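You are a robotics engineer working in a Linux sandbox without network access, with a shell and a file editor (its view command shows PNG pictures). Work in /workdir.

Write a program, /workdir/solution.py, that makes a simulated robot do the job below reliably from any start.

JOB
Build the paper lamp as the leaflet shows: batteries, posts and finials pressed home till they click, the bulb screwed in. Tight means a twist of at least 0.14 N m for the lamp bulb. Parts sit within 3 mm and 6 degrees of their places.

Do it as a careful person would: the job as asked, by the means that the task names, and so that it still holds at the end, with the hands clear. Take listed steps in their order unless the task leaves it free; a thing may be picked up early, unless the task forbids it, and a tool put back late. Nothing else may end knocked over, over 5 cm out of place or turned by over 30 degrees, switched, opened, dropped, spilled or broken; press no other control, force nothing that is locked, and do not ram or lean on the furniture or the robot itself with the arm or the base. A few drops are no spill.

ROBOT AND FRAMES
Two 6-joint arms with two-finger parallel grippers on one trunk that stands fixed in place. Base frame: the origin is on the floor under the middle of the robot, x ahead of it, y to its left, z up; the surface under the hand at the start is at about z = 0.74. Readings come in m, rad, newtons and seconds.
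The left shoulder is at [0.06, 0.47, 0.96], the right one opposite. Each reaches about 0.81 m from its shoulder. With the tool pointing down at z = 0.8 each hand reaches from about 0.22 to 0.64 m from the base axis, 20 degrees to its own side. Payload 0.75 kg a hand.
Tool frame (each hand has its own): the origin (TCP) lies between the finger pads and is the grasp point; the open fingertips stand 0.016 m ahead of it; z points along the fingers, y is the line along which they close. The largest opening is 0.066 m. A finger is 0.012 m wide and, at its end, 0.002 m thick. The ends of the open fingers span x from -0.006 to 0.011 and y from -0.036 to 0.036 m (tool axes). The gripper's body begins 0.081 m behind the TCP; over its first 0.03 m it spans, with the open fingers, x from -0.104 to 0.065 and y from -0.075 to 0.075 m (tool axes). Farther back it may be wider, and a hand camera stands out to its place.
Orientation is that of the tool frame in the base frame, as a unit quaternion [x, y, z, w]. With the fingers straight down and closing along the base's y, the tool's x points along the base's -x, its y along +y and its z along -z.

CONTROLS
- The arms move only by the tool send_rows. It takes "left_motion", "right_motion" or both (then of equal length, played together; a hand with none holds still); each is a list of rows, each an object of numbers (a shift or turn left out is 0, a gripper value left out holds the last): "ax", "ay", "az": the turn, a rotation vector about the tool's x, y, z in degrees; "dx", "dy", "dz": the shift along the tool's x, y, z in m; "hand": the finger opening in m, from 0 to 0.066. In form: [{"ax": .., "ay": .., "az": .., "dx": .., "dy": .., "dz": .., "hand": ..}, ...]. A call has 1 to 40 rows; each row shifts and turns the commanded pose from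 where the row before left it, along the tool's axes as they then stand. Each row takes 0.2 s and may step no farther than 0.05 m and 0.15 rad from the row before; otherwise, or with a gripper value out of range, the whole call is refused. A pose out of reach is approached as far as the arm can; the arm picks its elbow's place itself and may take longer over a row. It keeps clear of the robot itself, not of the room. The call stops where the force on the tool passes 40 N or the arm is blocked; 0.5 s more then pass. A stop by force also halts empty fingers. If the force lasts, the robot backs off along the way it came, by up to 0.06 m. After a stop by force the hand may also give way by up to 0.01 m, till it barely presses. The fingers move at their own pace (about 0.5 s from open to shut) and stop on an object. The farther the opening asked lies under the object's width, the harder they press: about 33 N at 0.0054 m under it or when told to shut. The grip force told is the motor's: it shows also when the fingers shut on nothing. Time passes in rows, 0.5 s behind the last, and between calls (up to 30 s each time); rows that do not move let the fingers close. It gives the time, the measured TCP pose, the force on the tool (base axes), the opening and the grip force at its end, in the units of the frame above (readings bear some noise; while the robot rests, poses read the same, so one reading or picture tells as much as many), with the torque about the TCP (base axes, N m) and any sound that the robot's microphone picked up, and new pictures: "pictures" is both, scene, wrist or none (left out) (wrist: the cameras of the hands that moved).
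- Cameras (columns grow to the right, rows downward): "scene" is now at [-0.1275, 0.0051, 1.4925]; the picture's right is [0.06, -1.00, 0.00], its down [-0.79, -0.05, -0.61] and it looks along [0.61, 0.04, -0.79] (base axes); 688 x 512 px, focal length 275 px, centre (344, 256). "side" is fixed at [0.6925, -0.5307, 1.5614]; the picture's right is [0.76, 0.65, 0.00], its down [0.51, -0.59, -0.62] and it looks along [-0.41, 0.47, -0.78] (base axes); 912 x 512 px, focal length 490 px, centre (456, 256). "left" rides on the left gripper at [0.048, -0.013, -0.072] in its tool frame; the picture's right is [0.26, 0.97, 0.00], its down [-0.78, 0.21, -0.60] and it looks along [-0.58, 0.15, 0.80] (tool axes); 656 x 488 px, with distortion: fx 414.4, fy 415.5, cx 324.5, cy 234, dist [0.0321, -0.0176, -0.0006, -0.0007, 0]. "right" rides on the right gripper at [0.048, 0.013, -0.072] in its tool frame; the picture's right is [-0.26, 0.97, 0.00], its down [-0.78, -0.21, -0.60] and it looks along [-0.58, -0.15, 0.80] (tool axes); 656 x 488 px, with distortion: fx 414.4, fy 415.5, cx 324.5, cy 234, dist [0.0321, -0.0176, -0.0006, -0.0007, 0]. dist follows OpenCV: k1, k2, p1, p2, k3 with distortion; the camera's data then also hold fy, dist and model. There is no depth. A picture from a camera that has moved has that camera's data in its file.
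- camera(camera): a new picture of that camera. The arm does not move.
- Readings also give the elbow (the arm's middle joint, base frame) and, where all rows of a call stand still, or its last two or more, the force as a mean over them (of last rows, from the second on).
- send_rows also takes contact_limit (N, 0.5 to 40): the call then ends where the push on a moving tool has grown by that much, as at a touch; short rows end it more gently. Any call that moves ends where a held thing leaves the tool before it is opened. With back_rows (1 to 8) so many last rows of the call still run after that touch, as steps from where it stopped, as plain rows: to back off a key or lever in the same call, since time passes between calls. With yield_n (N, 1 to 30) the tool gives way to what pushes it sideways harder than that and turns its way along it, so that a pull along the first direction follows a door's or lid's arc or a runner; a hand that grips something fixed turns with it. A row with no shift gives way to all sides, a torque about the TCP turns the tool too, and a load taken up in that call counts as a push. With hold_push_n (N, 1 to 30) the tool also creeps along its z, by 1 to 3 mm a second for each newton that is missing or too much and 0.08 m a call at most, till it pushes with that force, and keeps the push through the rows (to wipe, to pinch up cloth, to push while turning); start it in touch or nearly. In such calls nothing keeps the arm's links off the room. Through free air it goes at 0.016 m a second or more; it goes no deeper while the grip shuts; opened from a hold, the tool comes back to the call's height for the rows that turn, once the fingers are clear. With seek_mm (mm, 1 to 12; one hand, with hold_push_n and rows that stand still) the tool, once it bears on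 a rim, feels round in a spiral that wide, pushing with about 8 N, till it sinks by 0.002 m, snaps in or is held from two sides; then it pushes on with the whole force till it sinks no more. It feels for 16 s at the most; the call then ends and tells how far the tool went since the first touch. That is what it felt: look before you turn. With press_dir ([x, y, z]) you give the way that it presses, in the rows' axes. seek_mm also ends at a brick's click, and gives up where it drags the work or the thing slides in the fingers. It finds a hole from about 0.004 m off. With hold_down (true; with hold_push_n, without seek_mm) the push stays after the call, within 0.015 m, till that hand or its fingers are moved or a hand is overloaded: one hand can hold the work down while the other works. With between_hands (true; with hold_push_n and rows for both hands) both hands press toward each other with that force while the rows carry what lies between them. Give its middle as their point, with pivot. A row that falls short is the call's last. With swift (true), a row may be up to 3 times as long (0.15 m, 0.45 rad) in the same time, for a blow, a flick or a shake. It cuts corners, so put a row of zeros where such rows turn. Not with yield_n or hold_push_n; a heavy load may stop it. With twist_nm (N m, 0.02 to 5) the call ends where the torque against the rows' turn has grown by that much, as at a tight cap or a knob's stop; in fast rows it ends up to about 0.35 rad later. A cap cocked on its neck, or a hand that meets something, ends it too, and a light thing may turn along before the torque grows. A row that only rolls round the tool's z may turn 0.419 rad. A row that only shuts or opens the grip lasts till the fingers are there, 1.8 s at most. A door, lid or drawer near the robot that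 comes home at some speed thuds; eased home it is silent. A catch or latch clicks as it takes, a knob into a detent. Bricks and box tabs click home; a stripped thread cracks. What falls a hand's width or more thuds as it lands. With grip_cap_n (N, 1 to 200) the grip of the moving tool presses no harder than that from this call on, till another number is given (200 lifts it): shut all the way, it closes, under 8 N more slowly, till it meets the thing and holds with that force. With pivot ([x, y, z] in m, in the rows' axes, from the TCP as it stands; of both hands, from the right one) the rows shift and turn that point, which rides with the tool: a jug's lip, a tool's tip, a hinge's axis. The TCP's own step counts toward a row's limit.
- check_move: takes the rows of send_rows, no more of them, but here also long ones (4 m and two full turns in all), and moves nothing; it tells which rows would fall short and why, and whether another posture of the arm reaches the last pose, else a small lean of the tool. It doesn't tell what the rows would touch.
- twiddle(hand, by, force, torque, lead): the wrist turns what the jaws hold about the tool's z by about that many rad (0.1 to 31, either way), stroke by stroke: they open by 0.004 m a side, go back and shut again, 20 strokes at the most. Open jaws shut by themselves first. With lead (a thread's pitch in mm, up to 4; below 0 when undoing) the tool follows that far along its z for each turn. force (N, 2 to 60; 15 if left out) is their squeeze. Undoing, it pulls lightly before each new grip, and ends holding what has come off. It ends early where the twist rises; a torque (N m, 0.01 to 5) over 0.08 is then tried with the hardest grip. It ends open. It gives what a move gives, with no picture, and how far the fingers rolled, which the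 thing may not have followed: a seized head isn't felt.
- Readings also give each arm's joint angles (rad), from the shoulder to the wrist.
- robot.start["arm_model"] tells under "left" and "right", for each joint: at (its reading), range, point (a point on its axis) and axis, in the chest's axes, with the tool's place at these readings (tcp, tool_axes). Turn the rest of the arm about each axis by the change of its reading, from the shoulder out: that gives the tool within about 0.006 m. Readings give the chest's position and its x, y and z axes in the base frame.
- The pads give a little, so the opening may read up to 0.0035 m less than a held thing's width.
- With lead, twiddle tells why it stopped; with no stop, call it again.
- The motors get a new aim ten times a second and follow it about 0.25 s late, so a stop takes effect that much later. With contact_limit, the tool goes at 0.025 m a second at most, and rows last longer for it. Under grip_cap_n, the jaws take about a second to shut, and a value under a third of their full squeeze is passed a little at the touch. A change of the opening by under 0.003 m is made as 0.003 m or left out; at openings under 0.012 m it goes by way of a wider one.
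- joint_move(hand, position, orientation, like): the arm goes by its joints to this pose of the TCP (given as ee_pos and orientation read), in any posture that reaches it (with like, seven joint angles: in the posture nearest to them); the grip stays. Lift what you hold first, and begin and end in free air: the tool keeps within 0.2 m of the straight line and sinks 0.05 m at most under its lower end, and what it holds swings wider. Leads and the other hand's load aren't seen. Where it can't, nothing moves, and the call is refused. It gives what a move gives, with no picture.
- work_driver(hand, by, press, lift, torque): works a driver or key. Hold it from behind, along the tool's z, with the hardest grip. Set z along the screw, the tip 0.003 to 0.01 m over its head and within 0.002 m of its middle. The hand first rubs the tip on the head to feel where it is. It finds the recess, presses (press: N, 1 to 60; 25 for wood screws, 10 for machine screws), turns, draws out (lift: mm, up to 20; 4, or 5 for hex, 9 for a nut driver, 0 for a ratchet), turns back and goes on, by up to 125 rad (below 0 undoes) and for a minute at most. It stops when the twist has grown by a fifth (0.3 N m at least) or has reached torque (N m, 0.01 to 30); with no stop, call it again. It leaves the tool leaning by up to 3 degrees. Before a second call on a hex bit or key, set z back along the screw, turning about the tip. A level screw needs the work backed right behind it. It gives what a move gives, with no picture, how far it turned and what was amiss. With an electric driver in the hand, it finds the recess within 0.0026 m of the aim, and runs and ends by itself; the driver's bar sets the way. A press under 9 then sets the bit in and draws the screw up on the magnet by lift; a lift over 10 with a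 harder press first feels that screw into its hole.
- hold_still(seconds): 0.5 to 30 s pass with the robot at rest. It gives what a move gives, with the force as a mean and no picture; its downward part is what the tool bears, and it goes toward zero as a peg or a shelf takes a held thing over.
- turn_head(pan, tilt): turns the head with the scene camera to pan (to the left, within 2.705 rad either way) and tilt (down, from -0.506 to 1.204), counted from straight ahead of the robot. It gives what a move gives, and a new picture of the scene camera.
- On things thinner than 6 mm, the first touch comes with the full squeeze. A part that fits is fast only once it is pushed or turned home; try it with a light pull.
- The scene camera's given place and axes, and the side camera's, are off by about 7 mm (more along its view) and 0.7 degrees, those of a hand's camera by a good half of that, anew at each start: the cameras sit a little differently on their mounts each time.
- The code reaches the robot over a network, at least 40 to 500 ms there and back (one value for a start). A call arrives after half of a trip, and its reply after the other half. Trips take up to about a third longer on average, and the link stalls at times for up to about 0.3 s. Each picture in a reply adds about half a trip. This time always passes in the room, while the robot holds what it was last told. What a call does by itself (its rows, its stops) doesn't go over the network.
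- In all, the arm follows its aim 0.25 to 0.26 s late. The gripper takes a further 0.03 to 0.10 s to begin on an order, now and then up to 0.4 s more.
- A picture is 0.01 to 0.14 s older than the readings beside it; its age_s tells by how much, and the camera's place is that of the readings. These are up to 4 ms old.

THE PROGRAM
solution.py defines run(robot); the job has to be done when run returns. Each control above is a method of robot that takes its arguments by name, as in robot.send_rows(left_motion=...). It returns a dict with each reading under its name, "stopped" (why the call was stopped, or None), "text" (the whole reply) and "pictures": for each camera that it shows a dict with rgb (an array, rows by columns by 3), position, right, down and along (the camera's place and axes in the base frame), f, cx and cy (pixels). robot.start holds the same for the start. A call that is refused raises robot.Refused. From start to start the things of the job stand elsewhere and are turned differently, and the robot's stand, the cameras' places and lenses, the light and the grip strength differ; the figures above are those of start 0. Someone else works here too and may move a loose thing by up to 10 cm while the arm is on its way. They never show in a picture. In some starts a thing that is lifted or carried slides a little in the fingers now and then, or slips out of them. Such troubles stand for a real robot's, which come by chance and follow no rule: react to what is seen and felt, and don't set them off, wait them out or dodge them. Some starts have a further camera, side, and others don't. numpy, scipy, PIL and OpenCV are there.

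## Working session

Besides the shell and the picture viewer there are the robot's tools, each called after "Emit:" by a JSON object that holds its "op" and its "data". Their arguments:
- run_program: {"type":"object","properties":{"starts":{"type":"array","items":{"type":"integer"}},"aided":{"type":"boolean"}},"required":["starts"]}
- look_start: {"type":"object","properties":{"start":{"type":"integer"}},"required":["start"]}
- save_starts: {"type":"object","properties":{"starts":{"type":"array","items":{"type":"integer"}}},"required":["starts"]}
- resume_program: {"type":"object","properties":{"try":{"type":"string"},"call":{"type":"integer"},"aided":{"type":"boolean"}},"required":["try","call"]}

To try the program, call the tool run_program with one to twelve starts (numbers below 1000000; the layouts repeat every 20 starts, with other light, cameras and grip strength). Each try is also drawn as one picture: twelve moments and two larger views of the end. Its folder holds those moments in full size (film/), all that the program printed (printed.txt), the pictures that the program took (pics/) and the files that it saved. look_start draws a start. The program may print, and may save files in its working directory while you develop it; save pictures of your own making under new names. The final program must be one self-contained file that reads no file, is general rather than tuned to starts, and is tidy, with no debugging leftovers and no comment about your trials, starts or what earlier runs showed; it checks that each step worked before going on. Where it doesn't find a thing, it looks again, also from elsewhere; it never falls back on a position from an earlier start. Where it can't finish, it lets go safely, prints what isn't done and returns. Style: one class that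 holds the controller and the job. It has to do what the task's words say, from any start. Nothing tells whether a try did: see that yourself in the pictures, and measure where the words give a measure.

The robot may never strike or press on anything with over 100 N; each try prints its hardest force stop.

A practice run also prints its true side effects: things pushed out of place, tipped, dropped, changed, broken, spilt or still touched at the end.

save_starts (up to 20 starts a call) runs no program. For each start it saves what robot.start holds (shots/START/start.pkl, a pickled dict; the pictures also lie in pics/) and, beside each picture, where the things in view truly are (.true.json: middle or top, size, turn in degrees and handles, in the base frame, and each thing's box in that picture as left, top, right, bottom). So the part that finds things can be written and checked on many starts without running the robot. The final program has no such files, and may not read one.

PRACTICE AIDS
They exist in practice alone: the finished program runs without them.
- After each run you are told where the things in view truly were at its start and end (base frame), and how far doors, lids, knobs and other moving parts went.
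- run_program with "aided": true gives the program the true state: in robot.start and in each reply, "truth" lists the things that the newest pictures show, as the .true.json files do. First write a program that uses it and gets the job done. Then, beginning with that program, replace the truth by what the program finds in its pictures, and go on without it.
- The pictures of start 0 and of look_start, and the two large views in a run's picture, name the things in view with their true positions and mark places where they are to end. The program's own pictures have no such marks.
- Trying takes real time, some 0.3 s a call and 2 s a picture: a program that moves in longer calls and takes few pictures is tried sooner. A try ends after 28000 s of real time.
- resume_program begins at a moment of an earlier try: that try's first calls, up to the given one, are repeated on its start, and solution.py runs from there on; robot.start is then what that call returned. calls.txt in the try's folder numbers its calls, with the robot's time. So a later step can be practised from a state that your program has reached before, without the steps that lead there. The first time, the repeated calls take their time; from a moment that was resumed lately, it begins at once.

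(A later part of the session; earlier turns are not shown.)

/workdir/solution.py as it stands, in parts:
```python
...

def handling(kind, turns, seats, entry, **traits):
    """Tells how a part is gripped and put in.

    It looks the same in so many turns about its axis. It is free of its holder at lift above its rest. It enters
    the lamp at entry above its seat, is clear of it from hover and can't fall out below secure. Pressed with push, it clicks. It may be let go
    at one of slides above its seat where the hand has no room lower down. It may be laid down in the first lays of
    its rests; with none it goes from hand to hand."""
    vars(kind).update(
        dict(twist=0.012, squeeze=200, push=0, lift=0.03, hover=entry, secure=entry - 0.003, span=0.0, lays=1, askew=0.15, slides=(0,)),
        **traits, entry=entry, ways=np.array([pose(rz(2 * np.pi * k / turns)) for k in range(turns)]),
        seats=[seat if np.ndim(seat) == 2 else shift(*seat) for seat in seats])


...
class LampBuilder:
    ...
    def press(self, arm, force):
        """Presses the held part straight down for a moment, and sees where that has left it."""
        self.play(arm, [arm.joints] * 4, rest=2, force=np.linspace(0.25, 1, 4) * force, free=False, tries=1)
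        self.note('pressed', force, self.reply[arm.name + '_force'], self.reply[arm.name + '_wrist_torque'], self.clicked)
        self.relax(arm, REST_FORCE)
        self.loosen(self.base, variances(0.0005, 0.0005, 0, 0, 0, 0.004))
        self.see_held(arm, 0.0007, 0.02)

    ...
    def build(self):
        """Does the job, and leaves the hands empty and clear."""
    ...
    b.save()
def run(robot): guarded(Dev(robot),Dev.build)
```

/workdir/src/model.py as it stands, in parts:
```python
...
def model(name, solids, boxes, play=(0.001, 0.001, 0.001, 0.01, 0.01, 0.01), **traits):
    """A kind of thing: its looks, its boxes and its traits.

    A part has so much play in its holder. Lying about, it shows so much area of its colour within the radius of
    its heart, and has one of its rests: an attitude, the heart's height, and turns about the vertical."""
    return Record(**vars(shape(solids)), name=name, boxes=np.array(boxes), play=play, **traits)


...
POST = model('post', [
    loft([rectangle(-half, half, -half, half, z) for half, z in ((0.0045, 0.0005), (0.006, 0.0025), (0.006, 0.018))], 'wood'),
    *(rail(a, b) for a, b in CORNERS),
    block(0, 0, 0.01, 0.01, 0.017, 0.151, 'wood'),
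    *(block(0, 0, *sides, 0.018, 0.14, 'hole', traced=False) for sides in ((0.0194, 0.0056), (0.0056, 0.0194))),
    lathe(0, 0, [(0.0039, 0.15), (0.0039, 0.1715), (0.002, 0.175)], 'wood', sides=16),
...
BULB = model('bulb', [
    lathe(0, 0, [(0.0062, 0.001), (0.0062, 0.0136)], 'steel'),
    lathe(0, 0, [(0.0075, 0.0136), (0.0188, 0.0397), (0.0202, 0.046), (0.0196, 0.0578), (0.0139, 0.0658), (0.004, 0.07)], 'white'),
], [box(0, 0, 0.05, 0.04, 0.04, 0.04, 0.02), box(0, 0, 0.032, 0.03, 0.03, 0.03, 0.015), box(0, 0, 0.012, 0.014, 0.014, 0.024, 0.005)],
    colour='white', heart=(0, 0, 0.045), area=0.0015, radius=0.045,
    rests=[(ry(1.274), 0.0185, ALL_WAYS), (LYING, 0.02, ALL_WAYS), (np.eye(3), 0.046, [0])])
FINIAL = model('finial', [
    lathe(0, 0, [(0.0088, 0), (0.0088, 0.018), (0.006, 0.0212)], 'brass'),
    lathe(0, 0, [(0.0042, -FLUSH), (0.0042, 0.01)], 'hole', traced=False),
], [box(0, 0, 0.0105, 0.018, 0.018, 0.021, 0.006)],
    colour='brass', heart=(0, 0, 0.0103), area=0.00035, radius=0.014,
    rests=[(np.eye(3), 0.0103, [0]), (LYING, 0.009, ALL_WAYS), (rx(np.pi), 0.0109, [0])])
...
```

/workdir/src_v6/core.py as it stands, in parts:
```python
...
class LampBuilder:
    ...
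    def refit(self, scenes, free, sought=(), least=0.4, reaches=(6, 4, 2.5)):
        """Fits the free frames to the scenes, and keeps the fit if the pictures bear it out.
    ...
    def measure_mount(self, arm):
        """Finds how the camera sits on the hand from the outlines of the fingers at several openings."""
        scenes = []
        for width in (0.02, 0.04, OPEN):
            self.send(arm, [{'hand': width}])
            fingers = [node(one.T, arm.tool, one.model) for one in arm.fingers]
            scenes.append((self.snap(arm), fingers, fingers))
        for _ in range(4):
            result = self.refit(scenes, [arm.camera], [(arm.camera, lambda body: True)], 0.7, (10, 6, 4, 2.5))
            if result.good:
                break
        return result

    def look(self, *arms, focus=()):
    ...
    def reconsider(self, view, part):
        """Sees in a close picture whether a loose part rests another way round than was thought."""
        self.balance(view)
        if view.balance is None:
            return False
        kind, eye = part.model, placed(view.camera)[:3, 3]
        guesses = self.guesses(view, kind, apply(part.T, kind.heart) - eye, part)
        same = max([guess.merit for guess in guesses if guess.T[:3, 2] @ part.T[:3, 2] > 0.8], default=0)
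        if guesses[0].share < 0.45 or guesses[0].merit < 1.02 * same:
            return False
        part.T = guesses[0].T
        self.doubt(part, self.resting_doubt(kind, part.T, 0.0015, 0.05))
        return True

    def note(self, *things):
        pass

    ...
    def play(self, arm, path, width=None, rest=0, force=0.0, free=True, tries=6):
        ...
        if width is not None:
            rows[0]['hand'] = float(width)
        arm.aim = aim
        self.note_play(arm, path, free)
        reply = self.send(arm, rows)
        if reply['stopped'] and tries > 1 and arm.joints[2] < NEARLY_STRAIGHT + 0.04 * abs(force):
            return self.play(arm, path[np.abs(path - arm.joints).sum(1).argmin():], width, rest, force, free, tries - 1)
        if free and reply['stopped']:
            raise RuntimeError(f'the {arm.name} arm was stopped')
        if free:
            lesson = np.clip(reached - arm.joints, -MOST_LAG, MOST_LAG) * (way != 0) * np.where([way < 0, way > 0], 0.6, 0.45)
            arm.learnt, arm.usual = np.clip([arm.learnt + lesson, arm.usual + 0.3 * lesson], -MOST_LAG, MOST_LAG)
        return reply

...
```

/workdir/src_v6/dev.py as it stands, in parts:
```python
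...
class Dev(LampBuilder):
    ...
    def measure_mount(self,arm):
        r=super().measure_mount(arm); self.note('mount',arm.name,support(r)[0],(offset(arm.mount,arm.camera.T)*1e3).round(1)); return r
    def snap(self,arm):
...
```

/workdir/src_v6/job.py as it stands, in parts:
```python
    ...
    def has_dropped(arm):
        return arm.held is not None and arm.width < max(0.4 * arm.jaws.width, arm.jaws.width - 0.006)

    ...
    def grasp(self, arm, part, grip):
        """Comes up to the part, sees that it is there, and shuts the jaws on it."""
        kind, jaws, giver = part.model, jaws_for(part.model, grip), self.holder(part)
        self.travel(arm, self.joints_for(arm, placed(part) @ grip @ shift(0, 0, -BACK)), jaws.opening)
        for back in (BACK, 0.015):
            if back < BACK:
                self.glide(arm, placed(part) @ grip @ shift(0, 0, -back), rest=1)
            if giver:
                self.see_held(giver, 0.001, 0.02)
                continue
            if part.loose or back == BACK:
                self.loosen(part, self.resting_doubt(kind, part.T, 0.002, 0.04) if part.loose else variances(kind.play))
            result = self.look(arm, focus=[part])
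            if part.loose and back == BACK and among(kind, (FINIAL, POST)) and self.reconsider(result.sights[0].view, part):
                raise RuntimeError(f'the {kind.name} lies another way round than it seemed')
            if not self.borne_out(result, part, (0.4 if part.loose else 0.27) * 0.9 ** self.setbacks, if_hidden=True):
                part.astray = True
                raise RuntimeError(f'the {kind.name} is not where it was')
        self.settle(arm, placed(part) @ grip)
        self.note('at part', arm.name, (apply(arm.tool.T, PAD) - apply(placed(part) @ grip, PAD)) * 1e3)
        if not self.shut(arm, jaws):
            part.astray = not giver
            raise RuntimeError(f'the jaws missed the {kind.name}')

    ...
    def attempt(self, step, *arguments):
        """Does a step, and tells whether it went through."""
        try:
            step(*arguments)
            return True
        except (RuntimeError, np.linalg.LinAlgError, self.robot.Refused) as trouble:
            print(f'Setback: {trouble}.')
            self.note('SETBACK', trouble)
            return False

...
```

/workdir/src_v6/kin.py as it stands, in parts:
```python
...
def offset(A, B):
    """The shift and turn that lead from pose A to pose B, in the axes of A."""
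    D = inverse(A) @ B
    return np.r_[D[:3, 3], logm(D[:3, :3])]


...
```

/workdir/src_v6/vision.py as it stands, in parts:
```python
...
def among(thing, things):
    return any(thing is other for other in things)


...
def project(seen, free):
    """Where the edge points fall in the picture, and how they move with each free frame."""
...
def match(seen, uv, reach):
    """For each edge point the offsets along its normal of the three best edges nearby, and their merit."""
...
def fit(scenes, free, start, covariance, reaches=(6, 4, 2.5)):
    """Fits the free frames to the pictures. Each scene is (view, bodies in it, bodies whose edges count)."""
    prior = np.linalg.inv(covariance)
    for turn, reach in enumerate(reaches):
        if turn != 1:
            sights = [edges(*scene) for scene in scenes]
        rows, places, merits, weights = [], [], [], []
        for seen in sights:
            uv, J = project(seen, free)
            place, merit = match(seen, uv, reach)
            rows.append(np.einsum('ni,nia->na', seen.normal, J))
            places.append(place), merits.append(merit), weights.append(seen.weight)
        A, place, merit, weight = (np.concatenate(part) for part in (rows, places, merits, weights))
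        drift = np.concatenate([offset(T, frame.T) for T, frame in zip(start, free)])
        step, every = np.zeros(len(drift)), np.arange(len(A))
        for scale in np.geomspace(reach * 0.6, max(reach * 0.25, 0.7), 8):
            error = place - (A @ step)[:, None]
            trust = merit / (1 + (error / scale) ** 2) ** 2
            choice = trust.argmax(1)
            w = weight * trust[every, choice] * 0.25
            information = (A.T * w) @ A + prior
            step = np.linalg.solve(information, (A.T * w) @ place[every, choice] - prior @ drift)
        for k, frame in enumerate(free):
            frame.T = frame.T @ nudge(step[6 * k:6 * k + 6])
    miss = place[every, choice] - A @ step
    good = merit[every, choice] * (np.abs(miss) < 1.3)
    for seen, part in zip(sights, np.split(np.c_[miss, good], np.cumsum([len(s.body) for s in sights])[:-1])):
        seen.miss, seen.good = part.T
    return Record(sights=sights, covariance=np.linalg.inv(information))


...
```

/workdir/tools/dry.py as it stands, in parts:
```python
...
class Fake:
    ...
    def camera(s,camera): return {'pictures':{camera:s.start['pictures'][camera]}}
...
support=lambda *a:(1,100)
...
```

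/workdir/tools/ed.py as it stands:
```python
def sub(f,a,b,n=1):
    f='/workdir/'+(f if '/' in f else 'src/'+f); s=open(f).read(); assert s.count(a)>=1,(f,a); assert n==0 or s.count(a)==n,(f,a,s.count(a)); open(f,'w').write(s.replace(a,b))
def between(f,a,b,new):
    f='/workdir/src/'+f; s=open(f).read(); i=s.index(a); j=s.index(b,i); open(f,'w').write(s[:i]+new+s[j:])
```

```bash
cd /workdir && cat > /tmp/e.py <<'E'
exec(open('/workdir/tools/ed.py').read())
sub('job.py',"among(kind, (FINIAL, POST)) and","among(kind, (FINIAL, POST, BULB)) and")
sub('core.py',"""        same = max([guess.merit for guess in guesses if guess.T[:3, 2] @ part.T[:3, 2] > 0.8], default=0)
""","""        same = max([guess.merit for guess in guesses
                    if guess.T[:3, 2] @ part.T[:3, 2] > 0.8 and abs(guess.T[2, 2] - part.T[2, 2]) < 0.15], default=0)
""")
sub('core.py',"""            result = self.refit(scenes, [arm.camera], [(arm.camera, lambda body: True)], 0.7, (10, 6, 4, 2.5))
            if result.good:
                break
        return result
""","""            if self.refit(scenes, [arm.camera], [(arm.camera, lambda body: True)], 0.7, (10, 6, 4, 2.5)).good:
                break
""")
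sub('dev.py',"r=super().measure_mount(arm); self.note('mount',arm.name,support(r)[0],(offset(arm.mount,arm.camera.T)*1e3).round(1)); return r","super().measure_mount(arm); self.note('mount',arm.name,(offset(arm.mount,arm.camera.T)*1e3).round(1))")
sub('core.py',"""            raise RuntimeError(f'the {arm.name} arm was stopped')""","""            raise RuntimeError(f'the {arm.held.model.name} slipped out of the jaws' if self.has_dropped(arm)
                               else f'the {arm.name} arm was stopped')""")
sub('job.py',"except (RuntimeError, np.linalg.LinAlgError, self.robot.Refused) as trouble","except (RuntimeError, ValueError, self.robot.Refused) as trouble")
E
python3 /tmp/e.py; grep -n "\.miss\b" src/{vision,core,job,draw,dev}.py tools/*.py | head; python3 -c "import pyflakes" ; python3 -c "import pycodestyle"; python3 -c "import pylint"; cat tools/dry.py | head -120
```

```text
src/vision.py:300:        seen.miss, seen.good = part.T
# kinematic dry run from the true places: dry.py START [NCHARS]
import pickle,sys,os,json,glob
K=int(sys.argv[1]); d='/tmp/dry/start'+sys.argv[1]; os.makedirs(d,exist_ok=True); os.chdir(d)
exec(compile(open('/workdir/solution.py').read(),'/workdir/solution.py','exec'))
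class Fake:
    class Refused(Exception): pass
    def __init__(s,k):
        s.start=pickle.load(open(f'/workdir/shots/{k}/start.pkl','rb')); s.r={k:v for k,v in s.start.items() if k not in('pictures','arm_model')}; s.r['text']=''
        s.sh={h:shift(*np.add(s.start['chest position'],s.start['arm_model'][h]['point'][1])) for h in SIDE}; s.T={h:forward(SIDE[h],np.delete(s.start[h+'_joint angles'],2)) for h in SIDE}
    def joint_move(s,hand,like,**k):
        s.T[hand]=forward(SIDE[hand],np.delete(like,2)); return s.send_rows()
    def camera(s,camera): return {'pictures':{camera:s.start['pictures'][camera]}}
    def send_rows(s,left_motion=None,right_motion=None,**k):
        for h,rows in(('left',left_motion),('right',right_motion)):
            for r in rows or []:
                d=np.array([r.get(k,0) for k in('dx','dy','dz','ax','ay','az')],float); d[3:]=np.radians(d[3:]); s.T[h]=s.T[h]@nudge(d); s.r['clock']+=0.2
                if 'hand' in r: s.r[h+'_grip_width']=r['hand'] or s.kind.width
            s.r[h+'_ee_pos']=(s.sh[h]@s.T[h])[:3,3]; s.r[h+'_joint angles']=np.insert(backward(SIDE[h],s.T[h]),2,0)
        s.r['clock']+=0.7
        return dict(s.r)
SAG*=0; FRICTION*=0; STIFFNESS*=1e6
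def look(s,*a,**k): s.robot.r.r['clock']+=0.3*len(a); s.pics=getattr(s,'pics',0)+len(a); return Record(good=True,sights=[Record(view=None)])
Dev.look=look; Dev.borne_out=lambda *a,**k:True; Dev.reconsider=lambda *a:False; Dev.checkpoint=lambda *a:None
Dev.pin_down=lambda s,arms,*a: look(s,*arms)
support=lambda *a:(1,100)
op=Dev.press
def press(s,arm,f): op(s,arm,f); s.clicked=f>9
Dev.press=press
og=Dev.shut
def shut(s,arm,kind,*a): s.robot.r.kind=kind; return og(s,arm,kind,*a)
Dev.shut=shut
ost=Dev.stroke
def stroke(s,arm,bulb,*r):
    q=arm.tool.T.copy(); ost(s,arm,bulb,*r)
    if bulb.T[2,3]<0.031: bulb.T[2,3]=0.031; return 0.5
    return 0.1
Dev.stroke=stroke
def survey(s):
    if 'STATE' in os.environ:
        o=Dev.restore(s.robot.r,'/workdir/runs/'+os.environ['STATE']); keep={k:getattr(s,k) for k in('robot','out','berth')}; vars(s).update(vars(o)); vars(s).update(keep)
        for arm in s.arms: arm.learnt*=0; arm.usual*=0; arm.drift=0; arm.aim=arm.joints; s.robot.r.T[arm.name]=forward(arm.side,arm.joints); s.robot.r.r[arm.name+'_grip_width']=arm.width
        return
    th={}
    for f in glob.glob(f'/workdir/shots/{K}/pics/*.true.json'):
        for t in json.load(open(f))['things']: th[t['name'],tuple(t['centre'])]=t
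    fr=[t for t in th.values() if t['name']=='top frame'][0]['centre']; s.stand=shift(-fr[0],0.22-fr[1],-TABLE_HEIGHT)
    for kind,T in LAYOUT: s.add_part(kind,T.copy(),variances(kind.play))
    s.base=s.parts[0]
    for t in th.values():
        kind={'lamp roof':ROOF,'lamp bulb':BULB,'lamp battery':BATTERY,'brass finial':FINIAL}.get(t['name'])
        if kind:
            yaw=np.radians(t['yaw']); rng=np.random.default_rng(K+len(s.parts)+int(os.environ.get('SEED',0))*100)
            for i in range(50):
                R=rz(yaw if t['tilt']<5 else yaw+rng.choice([-1,1])*np.pi/2 if kind is BATTERY else rng.uniform(0,7))@ry(np.radians(t['tilt']))
                T=pose(R,apply(s.stand,t['centre']))@shift(0,0,-t['size'][2]/2)
                if gap(moved(T,shell(kind.boxes,0.01)),s.surroundings(s.left,s.fixtures[:1],other_arm=False))>0: break
            s.add_part(kind,T,np.eye(6)*1e-6,loose=True)
    if s.wanted(): s.add_part(FINIAL,pose(rz(K)@LYING,(0.07,-0.43,0.005)) if K in(3,7,9,14) else shift(0.07,-0.33,0),np.eye(6)*1e-6,loose=True)
    for arm in s.arms: arm.tool.T=s.tool_at(arm,arm.joints)
    for arm in s.arms: s.park(arm)
Dev.survey=survey
on=Dev.note
Dev.note=lambda s,*a: on(s,*a) if 'V' in os.environ or a[0] not in('base share','misfit','closed','at part','pressed','lift','stroke') else None
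osv=Dev.save
Dev.save=lambda s:(s.note('pics',s.pics),osv(s))
DRY=True
run(Fake(K))
print(open('dev.txt').read()[-int(sys.argv[2]):])Traceback (most recent call last):
  File "<string>", line 1, in <module>
    import pyflakes
ModuleNotFoundError: No module named 'pyflakes'
Traceback (most recent call last):
  File "<string>", line 1, in <module>
    import pycodestyle
ModuleNotFoundError: No module named 'pycodestyle'
Traceback (most recent call last):
  File "<string>", line 1, in <module>
    import pylint
ModuleNotFoundError: No module named 'pylint'
```

```bash
cd /workdir && cat > /tmp/e.py <<'E'
exec(open('/workdir/tools/ed.py').read())
sub('vision.py',"""    miss = place[every, choice] - A @ step
    good = merit[every, choice] * (np.abs(miss) < 1.3)
    for seen, part in zip(sights, np.split(np.c_[miss, good], np.cumsum([len(s.body) for s in sights])[:-1])):
        seen.miss, seen.good = part.T
""","""    good = merit[every, choice] * (np.abs(place[every, choice] - A @ step) < 1.3)
    for seen, part in zip(sights, np.split(good, np.cumsum([len(s.body) for s in sights])[:-1])):
        seen.good = part
""")
sub('vision.py',"""        rows, places, merits, weights = [], [], [], []
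        for seen in sights:
            uv, J = project(seen, free)
            place, merit = match(seen, uv, reach)
            rows.append(np.einsum('ni,nia->na', seen.normal, J))
            places.append(place), merits.append(merit), weights.append(seen.weight)
        A, place, merit, weight = (np.concatenate(part) for part in (rows, places, merits, weights))
""","""        terms = []
        for seen in sights:
            uv, J = project(seen, free)
            terms.append((np.einsum('ni,nia->na', seen.normal, J), *match(seen, uv, reach), seen.weight))
        A, place, merit, weight = (np.concatenate(part) for part in zip(*terms))
""")
E
python3 /tmp/e.py
cat > tools/final.py <<'E'
# builds the tidy file: final.py [out]
import re,ast,sys
src=''.join(open(f'/workdir/src/{n}.py').read() for n in('kin','vision','model','ways','core','job'))
src=re.sub(r"    def note\w*\(self, \*things\):\n        pass\n\n",'',src)
src=''.join(l for l in src.splitlines(True) if not re.match(r'\s*self\.note\w*\(',l))
src=src.rstrip('\n')+'\n\n\ndef run(robot):\n    LampBuilder(robot).build()\n'
assert 'note' not in src and 'self.reply' not in src
tree=ast.parse(src)
open(sys.argv[1] if len(sys.argv)>1 else '/workdir/solution.py','w').write(src)
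# a small lint
names=[n for n in ast.walk(tree) if isinstance(n,ast.Name)]
loaded={n.id for n in names if isinstance(n.ctx,ast.Load)}; attrs={n.attr for n in ast.walk(tree) if isinstance(n,ast.Attribute) and isinstance(n.ctx,ast.Load)}
for n in tree.body:
    if isinstance(n,ast.Assign):
        for t in ast.walk(n):
            if isinstance(t,ast.Name) and isinstance(t.ctx,ast.Store) and t.id not in loaded and t.id!='_': print('unused global',t.id)
    if isinstance(n,(ast.Import,ast.ImportFrom)):
        for a in n.names:
            if (a.asname or a.name) not in loaded: print('unused import',a.name)
for f in ast.walk(tree):
    if isinstance(f,ast.FunctionDef):
        if f.name not in loaded|attrs|{'run','__init__'}: print('unused function',f.name)
        l={n.id for n in ast.walk(f) if isinstance(n,ast.Name) and isinstance(n.ctx,ast.Load)}
        for v in {n.id for n in ast.walk(f) if isinstance(n,ast.Name) and isinstance(n.ctx,ast.Store)}|{a.arg for a in f.args.args}:
            if v not in l and v not in('_','self'): print('unused local',f.name,v)
stored={n.attr for n in ast.walk(tree) if isinstance(n,ast.Attribute) and isinstance(n.ctx,ast.Store)}
for c in ast.walk(tree):
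    if isinstance(c,ast.Call) and (getattr(c.func,'id','') in('Record','dict','model','handling') or getattr(c.func,'attr','')=='update'): stored|={k.arg for k in c.keywords if k.arg}
print('attrs never read:',stored-attrs)
import builtins
defined={n.id for n in names if isinstance(n.ctx,ast.Store)}|{a.arg for n in ast.walk(tree) if isinstance(n,ast.arguments) for a in n.args+n.kwonlyargs+[x for x in(n.vararg,n.kwarg) if x]}|{n.name for n in ast.walk(tree) if isinstance(n,(ast.FunctionDef,ast.ClassDef,ast.ExceptHandler))}|{a.asname or a.name for n in tree.body if isinstance(n,(ast.Import,ast.ImportFrom)) for a in n.names}|set(dir(builtins))
print('undefined:',loaded-defined)
L=src.splitlines(); print(len(L),'lines; over 120:',sum(len(l)>120 for l in L),'over 130:',sum(len(l)>130 for l in L))
for i,l in enumerate(L):
    if len(l)>125: print(i+1,len(l),l.strip()[:70])
E
python3 tools/final.py /tmp/final.py; grep -n "^# -----\|^    # -----" -B3 /tmp/final.py | head -100
```

```text
unused local plan_rests margin
attrs never read: set()
undefined: set()
2118 lines; over 120: 75 over 130: 17
329 132 found = [[np.zeros((0, *size), kind) for size, kind in (((), int), ((3
575 126 ], [box(0, 0, 0.015, 0.152, 0.152, 0.03), box(0, 0, 0.0045, 0.162, 0.1
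586 126 loft([rectangle(-half, half, -half, half, z) for half, z in ((0.0045, 
619 131 lathe(0, 0, [(0.0075, 0.0136), (0.0188, 0.0397), (0.0202, 0.046), (0.0
620 134 ], [box(0, 0, 0.05, 0.04, 0.04, 0.04, 0.02), box(0, 0, 0.032, 0.03, 0.
652 130 root = [(-0.017, 0.0177, 0.0035, 0.0208, -0.0249), (-0.029, 0.034, 0.0
655 126 [box(0.0025, side * 0.003, 0.01, 0.014, 0.006, 0.012), box(0.002, side
656 135 box(0.0005, side * 0.011, -0.018, 0.032, 0.016, 0.016), box(0.001, sid
749 143 the lamp at entry above its seat, is clear of it from hover and can't 
753 136 dict(twist=0.012, squeeze=200, push=0, lift=0.03, hover=entry, secure=
766 131 handling(POST, 4, [(x, y, 0.014) for x, y in CORNERS[[1, 0, 3, 2]] * P
772 139 grips=grips([(0, y, 0.006, depth, merit) for y in (-0.0607, 0.0607) fo
779 136 FAR_PANEL_GRIPS = grips([(0.034, 0, 0.127, 0.011, 0), (0, 0, 0.143, 0.
868 126 arm.slot = self.enlist(variances([0.014, 0.014, 0.005], [0.008, 0.008,
1172 131 places = np.stack(np.meshgrid(np.arange(0.3, 0.71, 0.012), np.arange(-
1231 126 lesson = np.clip(reached - arm.joints, -MOST_LAG, MOST_LAG) * (way != 
1413 129 view = Record(camera=node(T @ arm.camera.T), f=np.full(2, 400.0), cent
1501 129 yield pose(rz(self.rng.uniform(0, 2 * np.pi)) @ R, (*self.rng.choice(s
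1506 128 return [(put.merit, T @ put.grip @ inverse(hold.grip)) for put in self
1516 135 later = [pick.merit + end.merit for end in ends[:10] for pick in self.
1525 129 pairs = [(hold, end, grip) for hold in holds for end in ends if end.ar
1550 145 return max(merit + min(slack(self.joints_for(arm, shift(0, 0, height) 
1646 134 lambda along: 1.5 * abs(along @ across) - 2 * abs(along[2] + 0.45), [a
1676 141 return Record(beside=beside, above=above, corner=corner, askew=askew, 
1703 130 if part.loose and back == BACK and among(kind, (FINIAL, POST, BULB)) a
1740 138 height = next((height for height in np.arange(part.model.lift, 0.2, 0.
1807 130 self.glide(arm, *(aside @ self.over(arm, goal, height + way) for way i
1863 130 part.astray = not self.borne_out(self.pin_down(self.arms, part, [(0.85
1879 127 """Joint readings that swing the tool from T clockwise round the socke
1892 133 """Turns the bulb once, bearing down and drawing the base back to its 
1893 137 path = self.swing(arm, arm.tool.T, bulb, BULB.width, 0.04, steps, np.c
1907 126 starts = [(sum(min(q[2] / NEARLY_STRAIGHT, 1) for q in self.swing(arm,
1964 129 for arm, grip in [(arm, G) for arm in self.arms if arm.held is None fo
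2113 129 missing = [f'{len(kind.seats) - self.built(kind)} x {kind.name}' for k
12-import numpy as np
13-from scipy.spatial.transform import Rotation
14-
15:# ---------------------------------------------------------------- poses
--
84-    return np.diag(np.hstack(sigmas) ** 2)
85-
86-
87:# ---------------------------------------------------------------- the arms
--
180-    return dict(zip(('dx', 'dy', 'dz', 'ax', 'ay', 'az'), map(float, np.r_[step[:3], np.degrees(step[3:])])))
181-
182-
183:# ---------------------------------------------------------------- solid models and their edges in pictures
--
664-                            for x, y, z, a, b, c, r in GRIPPER_BOXES], GRIPPER_BOXES)
665-
666-
667:# ---------------------------------------------------------------- keeping clear
--
728-    return min(distance.min(), enough)
729-
730-
731:# ---------------------------------------------------------------- how the parts are handled
--
787-    return BATTERY_BY_ITS_ENDS if kind is BATTERY and abs(grip[2, 1]) > 0.9 else kind
788-
789-
790:# ---------------------------------------------------------------- the controller and the job
--
832-        self.berth = 0.018
833-        self.take_readings(robot.start)
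834-
835:    # ------------------------------------------------------------ what is known, and how well
--
971-        A = adjoint(inverse(part.T) @ shift(*PAD))
972-        return A @ variances(slide, across, slide, twist, turn, twist) @ A.T
973-
974:    # ------------------------------------------------------------ seeing
--
1198-        for arm in self.arms:
1199-            arm.tool.T = self.tool_at(arm, arm.joints)
1200-
1201:    # ------------------------------------------------------------ moving
--
1423-        if np.abs(arm.joints - PARKED).max() > 0.1:
1424-            self.travel(arm, PARKED)
1425-
1426:    # ------------------------------------------------------------ planning
--
1550-        return max(merit + min(slack(self.joints_for(arm, shift(0, 0, height) @ T @ PANEL.seats[0] @ way @ grip)) for height in (0, PANEL.hover))
1551-                   for arm in self.arms for way in PANEL.ways for merit, grip in FAR_PANEL_GRIPS)
1552-
1553:    # ------------------------------------------------------------ finding
--
1675-        askew = np.arccos(min(D[2, 2], 1)) if len(kind.ways) > 4 else np.linalg.norm(logm(D[:3, :3]))
1676-        return Record(beside=beside, above=above, corner=corner, askew=askew, inside=corner < kind.secure and beside < 0.005 and askew < 0.2)
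1677-
1678:    # ------------------------------------------------------------ handling
--
1995-        self.let_go(arm)
1996-        self.find_base(*way[::-1])
1997-
1998:    # ------------------------------------------------------------ the job
```

```bash
cd /workdir && head -5 src/model.py | cat -A | cut -c1-140; python3 - <<'E'
import re
for n in('kin','vision','model','ways','core','job'):
    for i,l in enumerate(open(f'/workdir/src/{n}.py').read().splitlines()):
        if len(l)>120 and 'self.note' not in l: print(f'{n}:{i+1}:{len(l)}|{l}')
E
```

```text
$
$
# The kit's frame has its origin under the middle of the base, on top of the mat; x points away from the robot.$
def box(x, y, z, sx, sy, sz, rounding=0.0):$
    """A rounded box for keeping clear of: its middle, its inner half sizes and its rounding."""$
vision:99:122|        maps = cv2.initUndistortRectifyMap(K, np.asarray(picture['dist'], float), None, K, rgb.shape[1::-1], cv2.CV_32FC1)
vision:149:132|    found = [[np.zeros((0, *size), kind) for size, kind in (((), int), ((3,), float), ((3,), float), ((2,), float), ((2,), float))]]
model:21:124|RINGS = [(-0.155, 0.07, 0.013, 0.0075, 0.012), (-0.155, 0.015, 0.013, 0.0075, 0.012), (-0.155, -0.06, 0.015, 0.0072, 0.014)]
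model:32:123|], [box(0.2, 0, -0.1 + TABLE_TOP, 1.1, 1.6, 0.2), box(-0.07, 0, -0.05, 0.34, 0.82, 0.1), box(0, 0.6, 0.04, 0.5, 0.3, 0.1)])
model:43:125|    *(box(x, y, 0, a * outer, b * outer, 2 * top, 0.003) for x, y, outer, _, top in RINGS for a, b in ((2, 1.2), (1.2, 2)))])
model:53:126|], [box(0, 0, 0.015, 0.152, 0.152, 0.03), box(0, 0, 0.0045, 0.162, 0.162, 0.009), box(0, 0, 0.03, 0.026, 0.026, 0.03, 0.004)],
model:64:126|    loft([rectangle(-half, half, -half, half, z) for half, z in ((0.0045, 0.0005), (0.006, 0.0025), (0.006, 0.018))], 'wood'),
model:69:124|], [box(0, 0, 0.009, 0.012, 0.012, 0.018), box(0, 0, 0.084, 0.02, 0.02, 0.134), box(0, 0, 0.16, 0.008, 0.008, 0.03, 0.004)],
model:78:121|    play=[0.001, 0.0005, 0.0003, 0.02, 0.001, 0.004], heart=(0, 0, 0.067), radius=0.055, rests=[(np.eye(3), 0.067, [0])])
model:80:121|BARS = [(0.0607, 0, 0.0306, 0.152), (-0.0607, 0, 0.0306, 0.152), (0, 0.0607, 0.152, 0.0306), (0, -0.0607, 0.152, 0.0306)]
model:97:131|    lathe(0, 0, [(0.0075, 0.0136), (0.0188, 0.0397), (0.0202, 0.046), (0.0196, 0.0578), (0.0139, 0.0658), (0.004, 0.07)], 'white'),
model:98:134|], [box(0, 0, 0.05, 0.04, 0.04, 0.04, 0.02), box(0, 0, 0.032, 0.03, 0.03, 0.03, 0.015), box(0, 0, 0.012, 0.014, 0.014, 0.024, 0.005)],
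model:111:125|    loft([rectangle(-half, half, -half, half, z) for half, z in ((0.049, 0.0078), (0.049, 0.0102), (0.016, 0.023))], 'wood'),
model:130:130|    root = [(-0.017, 0.0177, 0.0035, 0.0208, -0.0249), (-0.029, 0.034, 0.003, 0.021, -0.06), (-0.029, 0.034, 0.003, 0.021, -0.08)]
model:133:126|                 [box(0.0025, side * 0.003, 0.01, 0.014, 0.006, 0.012), box(0.002, side * 0.007, -0.003, 0.023, 0.011, 0.014),
model:134:135|                  box(0.0005, side * 0.011, -0.018, 0.032, 0.016, 0.016), box(0.001, side * 0.013, -0.054, 0.056, 0.02, 0.056, 0.004)])
model:155:125|        spheres.append(np.c_[middle + grid * halves, np.full(len(grid), rounding + (halves * (counts == 1)).max() + margin)])
model:179:121|    return [(T, GRIPPER.boxes)] + [(T @ shift(0, side * width / 2, 0), one.boxes) for side, one in zip((-1, 1), FINGERS)]
ways:12:125|    return [(merit - min(2 * abs(roll), 1.2), pose(R, (x, y, z) - R @ [PAD[0], 0, depth])) for x, y, z, depth, merit in spots
ways:21:143|    the lamp at entry above its seat, is clear of it from hover and can't fall out below secure. Pressed with push, it clicks. It may be let go
ways:25:136|        dict(twist=0.012, squeeze=200, push=0, lift=0.03, hover=entry, secure=entry - 0.003, span=0.0, lays=1, askew=0.15, slides=(0,)),
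ways:38:131|handling(POST, 4, [(x, y, 0.014) for x, y in CORNERS[[1, 0, 3, 2]] * PITCH], 0.016, width=0.02, opening=0.034, push=12, lift=0.035,
ways:39:121|         grips=grips([(0, 0, z, 0.007, -15 * (z - 0.05)) for z in (0.05, 0.07, 0.09, 0.11, 0.13)], TENTHS[8:17]), lays=0)
ways:42:123|         grips=grips([(x, 0, 0.127, 0.011, -25 * abs(x)) for x in (0, 0.015, 0.034, -0.015, -0.028, -0.04)], TENTHS[2:14]))
ways:44:139|         grips=grips([(0, y, 0.006, depth, merit) for y in (-0.0607, 0.0607) for depth, merit in ((0.007, 0), (0.012, -1))], TENTHS[5:11]))
ways:50:122|handling(BASE, 10, [], 0.0, width=0.026, opening=0.04, grips=grips([(0, 0, 0.039, 0.011, 0)], TENTHS[4:12], [np.pi / 10]))
ways:51:136|FAR_PANEL_GRIPS = grips([(0.034, 0, 0.127, 0.011, 0), (0, 0, 0.143, 0.011, -0.08)], [1.0]) + grips([(0, 0, 0.149, 0.011, -0.16)], [1.2])
core:22:125|    """1 if the end of a finial at T that faces the camera is open or shut as it should be, -1 if not, 0 if none faces it."""
core:28:124|    middle, rim = (np.median(sample(view.tone, pixels(view, apply(seen, end + r * circle)))[:, 2]) for r in (0.002, 0.0053))
core:78:122|                     fingers=[node(parent=tool, model=one) for one in FINGERS], errors=np.zeros(21), held=None, course=[],
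core:81:126|        arm.slot = self.enlist(variances([0.014, 0.014, 0.005], [0.008, 0.008, 0.012], [0.018, 0.01, 0.01, 0.04, 0.025, 0.03],
core:231:123|        result = self.refit(scenes, [arm.tool for arm in self.arms] + [view.camera for view in views] + self.parts, sought)
core:293:122|        """Sets the view's white balance by the mat. Gives a grid of pixels, and the model's material and body at each."""
core:296:121|        _, material, _, owner = (a.reshape(*grid.shape[:2], -1)[..., 0] for a in cast(view, bodies, grid.reshape(-1, 2)))
core:317:121|                if -0.3 < spot[0] < 0.16 and -0.55 < spot[1] < 0.45 and 0.25 < size < 2.5 and among(kind, self.wanted()):
core:353:123|                found.append(Record(T=guess.T, merit=merit, share=share * (shown > 0.8 * whole and gained > 0.45 * shown)))
core:393:123|        hands = [node(inverse(self.stand) @ placed(body), None, body.model) for body in self.bodies()[len(self.fixtures):]]
core:397:131|        places = np.stack(np.meshgrid(np.arange(0.3, 0.71, 0.012), np.arange(-0.25, 0.25, 0.012), TABLE_HEIGHT), -1).reshape(-1, 3)
core:458:126|            lesson = np.clip(reached - arm.joints, -MOST_LAG, MOST_LAG) * (way != 0) * np.where([way < 0, way > 0], 0.6, 0.45)
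core:465:122|                reply = self.robot.send_rows(**{arm.name + '_motion': rows[first:first + 40]}, pictures='none', **options)
core:490:122|                hand=arm.name, position=T[:3, 3].tolist(), orientation=Rotation.from_matrix(T[:3, :3]).as_quat().tolist(),
core:511:125|        return self.play(arm, np.vstack([self.line(arm, *leg, step) for leg in zip((arm.tool.T, *goals), goals)]), **options)
core:557:124|            span = max(np.linalg.norm(jacobian(arm.side, q)[:3] @ (b - a)) + 0.12 * np.abs(b - a)[3:].sum() for q in (a, b))
core:565:122|                if room < min(margin, *(0.8 * least - 0.001 + 0.1 * np.linalg.norm(T[:3, 3] - at) for at, least in ends)):
core:625:125|        for heading, pitch, roll, farther in self.rng.uniform((-np.pi, 0.05, -np.pi, 0), (np.pi, 1.55, np.pi, 1), (6000, 4)):
core:640:129|                view = Record(camera=node(T @ arm.camera.T), f=np.full(2, 400.0), centre=np.full(2, 240.0), size=np.full(2, 480))
job:40:123|            best = self.best_pose(arm, [T @ G for G in turned], jaws_for(kind, grip), kind.lift, things, 0.8 * self.margin)
job:52:121|        """How well the arm can seat a part that it holds so, turned which way, and how far the part slides by itself."""
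job:69:124|        ends = [Record(merit=bonus + end.merit, arm=arm, grip=grip) for arm in self.arms for bonus, grip in part.model.grips
job:81:129|            yield pose(rz(self.rng.uniform(0, 2 * np.pi)) @ R, (*self.rng.choice(spots), height)) @ shift(*-np.array(kind.heart))
job:85:121|        squared = pose(rz(np.arctan2(hold.grip[0, 1], hold.grip[1, 1]))) @ hold.grip if len(kind.ways) > 4 else hold.grip
job:86:128|        return [(put.merit, T @ put.grip @ inverse(hold.grip)) for put in self.picks(hold.arm, kind, T, [(0, squared)], things)]
job:96:135|                later = [pick.merit + end.merit for end in ends[:10] for pick in self.picks(end.arm, kind, T, [(0, end.grip)], things)]
job:105:129|        pairs = [(hold, end, grip) for hold in holds for end in ends if end.arm is not hold.arm for grip in kind.ways @ end.grip]
job:130:145|        return max(merit + min(slack(self.joints_for(arm, shift(0, 0, height) @ T @ PANEL.seats[0] @ way @ grip)) for height in (0, PANEL.hover))
job:164:124|        spots = [place[:2] for place in near] * 3 + [(x, y) for y in (0, -0.2, -0.38, 0.2, 0.36) for x in (-0.16, 0.02)] * 2
job:171:121|        """Seeks a part that has gone astray: where it last rested or in its seat if it was over these, else anywhere."""
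job:192:122|        doubt, nearly = variances(0.008, 0.008, 1e-4, 1e-4, 1e-4, 0.08), variances(0.002, 0.002, 2e-4, 0.001, 0.001, 0.02)
job:227:134|                                                lambda along: 1.5 * abs(along @ across) - 2 * abs(along[2] + 0.45), [arm.held]), OPEN)
job:243:124|        marks = apply(self.base.T @ goal, [(x, 0, kind.entry + z) for x in (-kind.span, kind.span) for z in (0.002, 0.015)])
job:255:123|        """How far the part is beside and above its seat, and its highest corner; its tilt; and whether it is safely in."""
job:260:141|        return Record(beside=beside, above=above, corner=corner, askew=askew, inside=corner < kind.secure and beside < 0.005 and askew < 0.2)
job:288:130|            if part.loose and back == BACK and among(kind, (FINIAL, POST, BULB)) and self.reconsider(result.sights[0].view, part):
job:326:138|        height = next((height for height in np.arange(part.model.lift, 0.2, 0.01) if gap(moved(shift(0, 0, height), skin), things) > 0.003
job:396:130|        self.glide(arm, *(aside @ self.over(arm, goal, height + way) for way in (0.0055, -depth)), step=0.002, rest=1, free=False)
job:411:122|        self.travel(arm, self.joints_for(arm, shift(0, 0, kind.hover + 0.022) @ self.base.T @ goal @ inverse(arm.held.T)))
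job:453:130|        part.astray = not self.borne_out(self.pin_down(self.arms, part, [(0.85, self.base.T @ goal, seated)], seated), part, 0.25)
job:470:127|        """Joint readings that swing the tool from T clockwise round the socket, and a little aside, as far as the arm gets."""
job:483:133|        """Turns the bulb once, bearing down and drawing the base back to its place. Tells the twist at the end, friction and all."""
job:484:137|        path = self.swing(arm, arm.tool.T, bulb, BULB.width, 0.04, steps, np.clip(place - self.base.T[:3, 3], -0.002, 0.002) * [1, 1, 0])
job:499:126|        starts = [(sum(min(q[2] / NEARLY_STRAIGHT, 1) for q in self.swing(arm, placed(bulb) @ grip, bulb, BULB.opening, 0.18))
job:544:121|        things, skin = self.surroundings(self.left, built + self.fixtures[:1], other_arm=False), shell(BASE.boxes, 0.012)
job:555:124|        """The ways to hold the base on its way. The arm bears it best with the elbow well bent, and not bending further."""
job:557:129|        for arm, grip in [(arm, G) for arm in self.arms if arm.held is None for _, grip in BASE.grips for G in BASE.ways @ grip]:
job:713:129|        missing = [f'{len(kind.seats) - self.built(kind)} x {kind.name}' for kind in STEPS if self.built(kind) < len(kind.seats)]
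```

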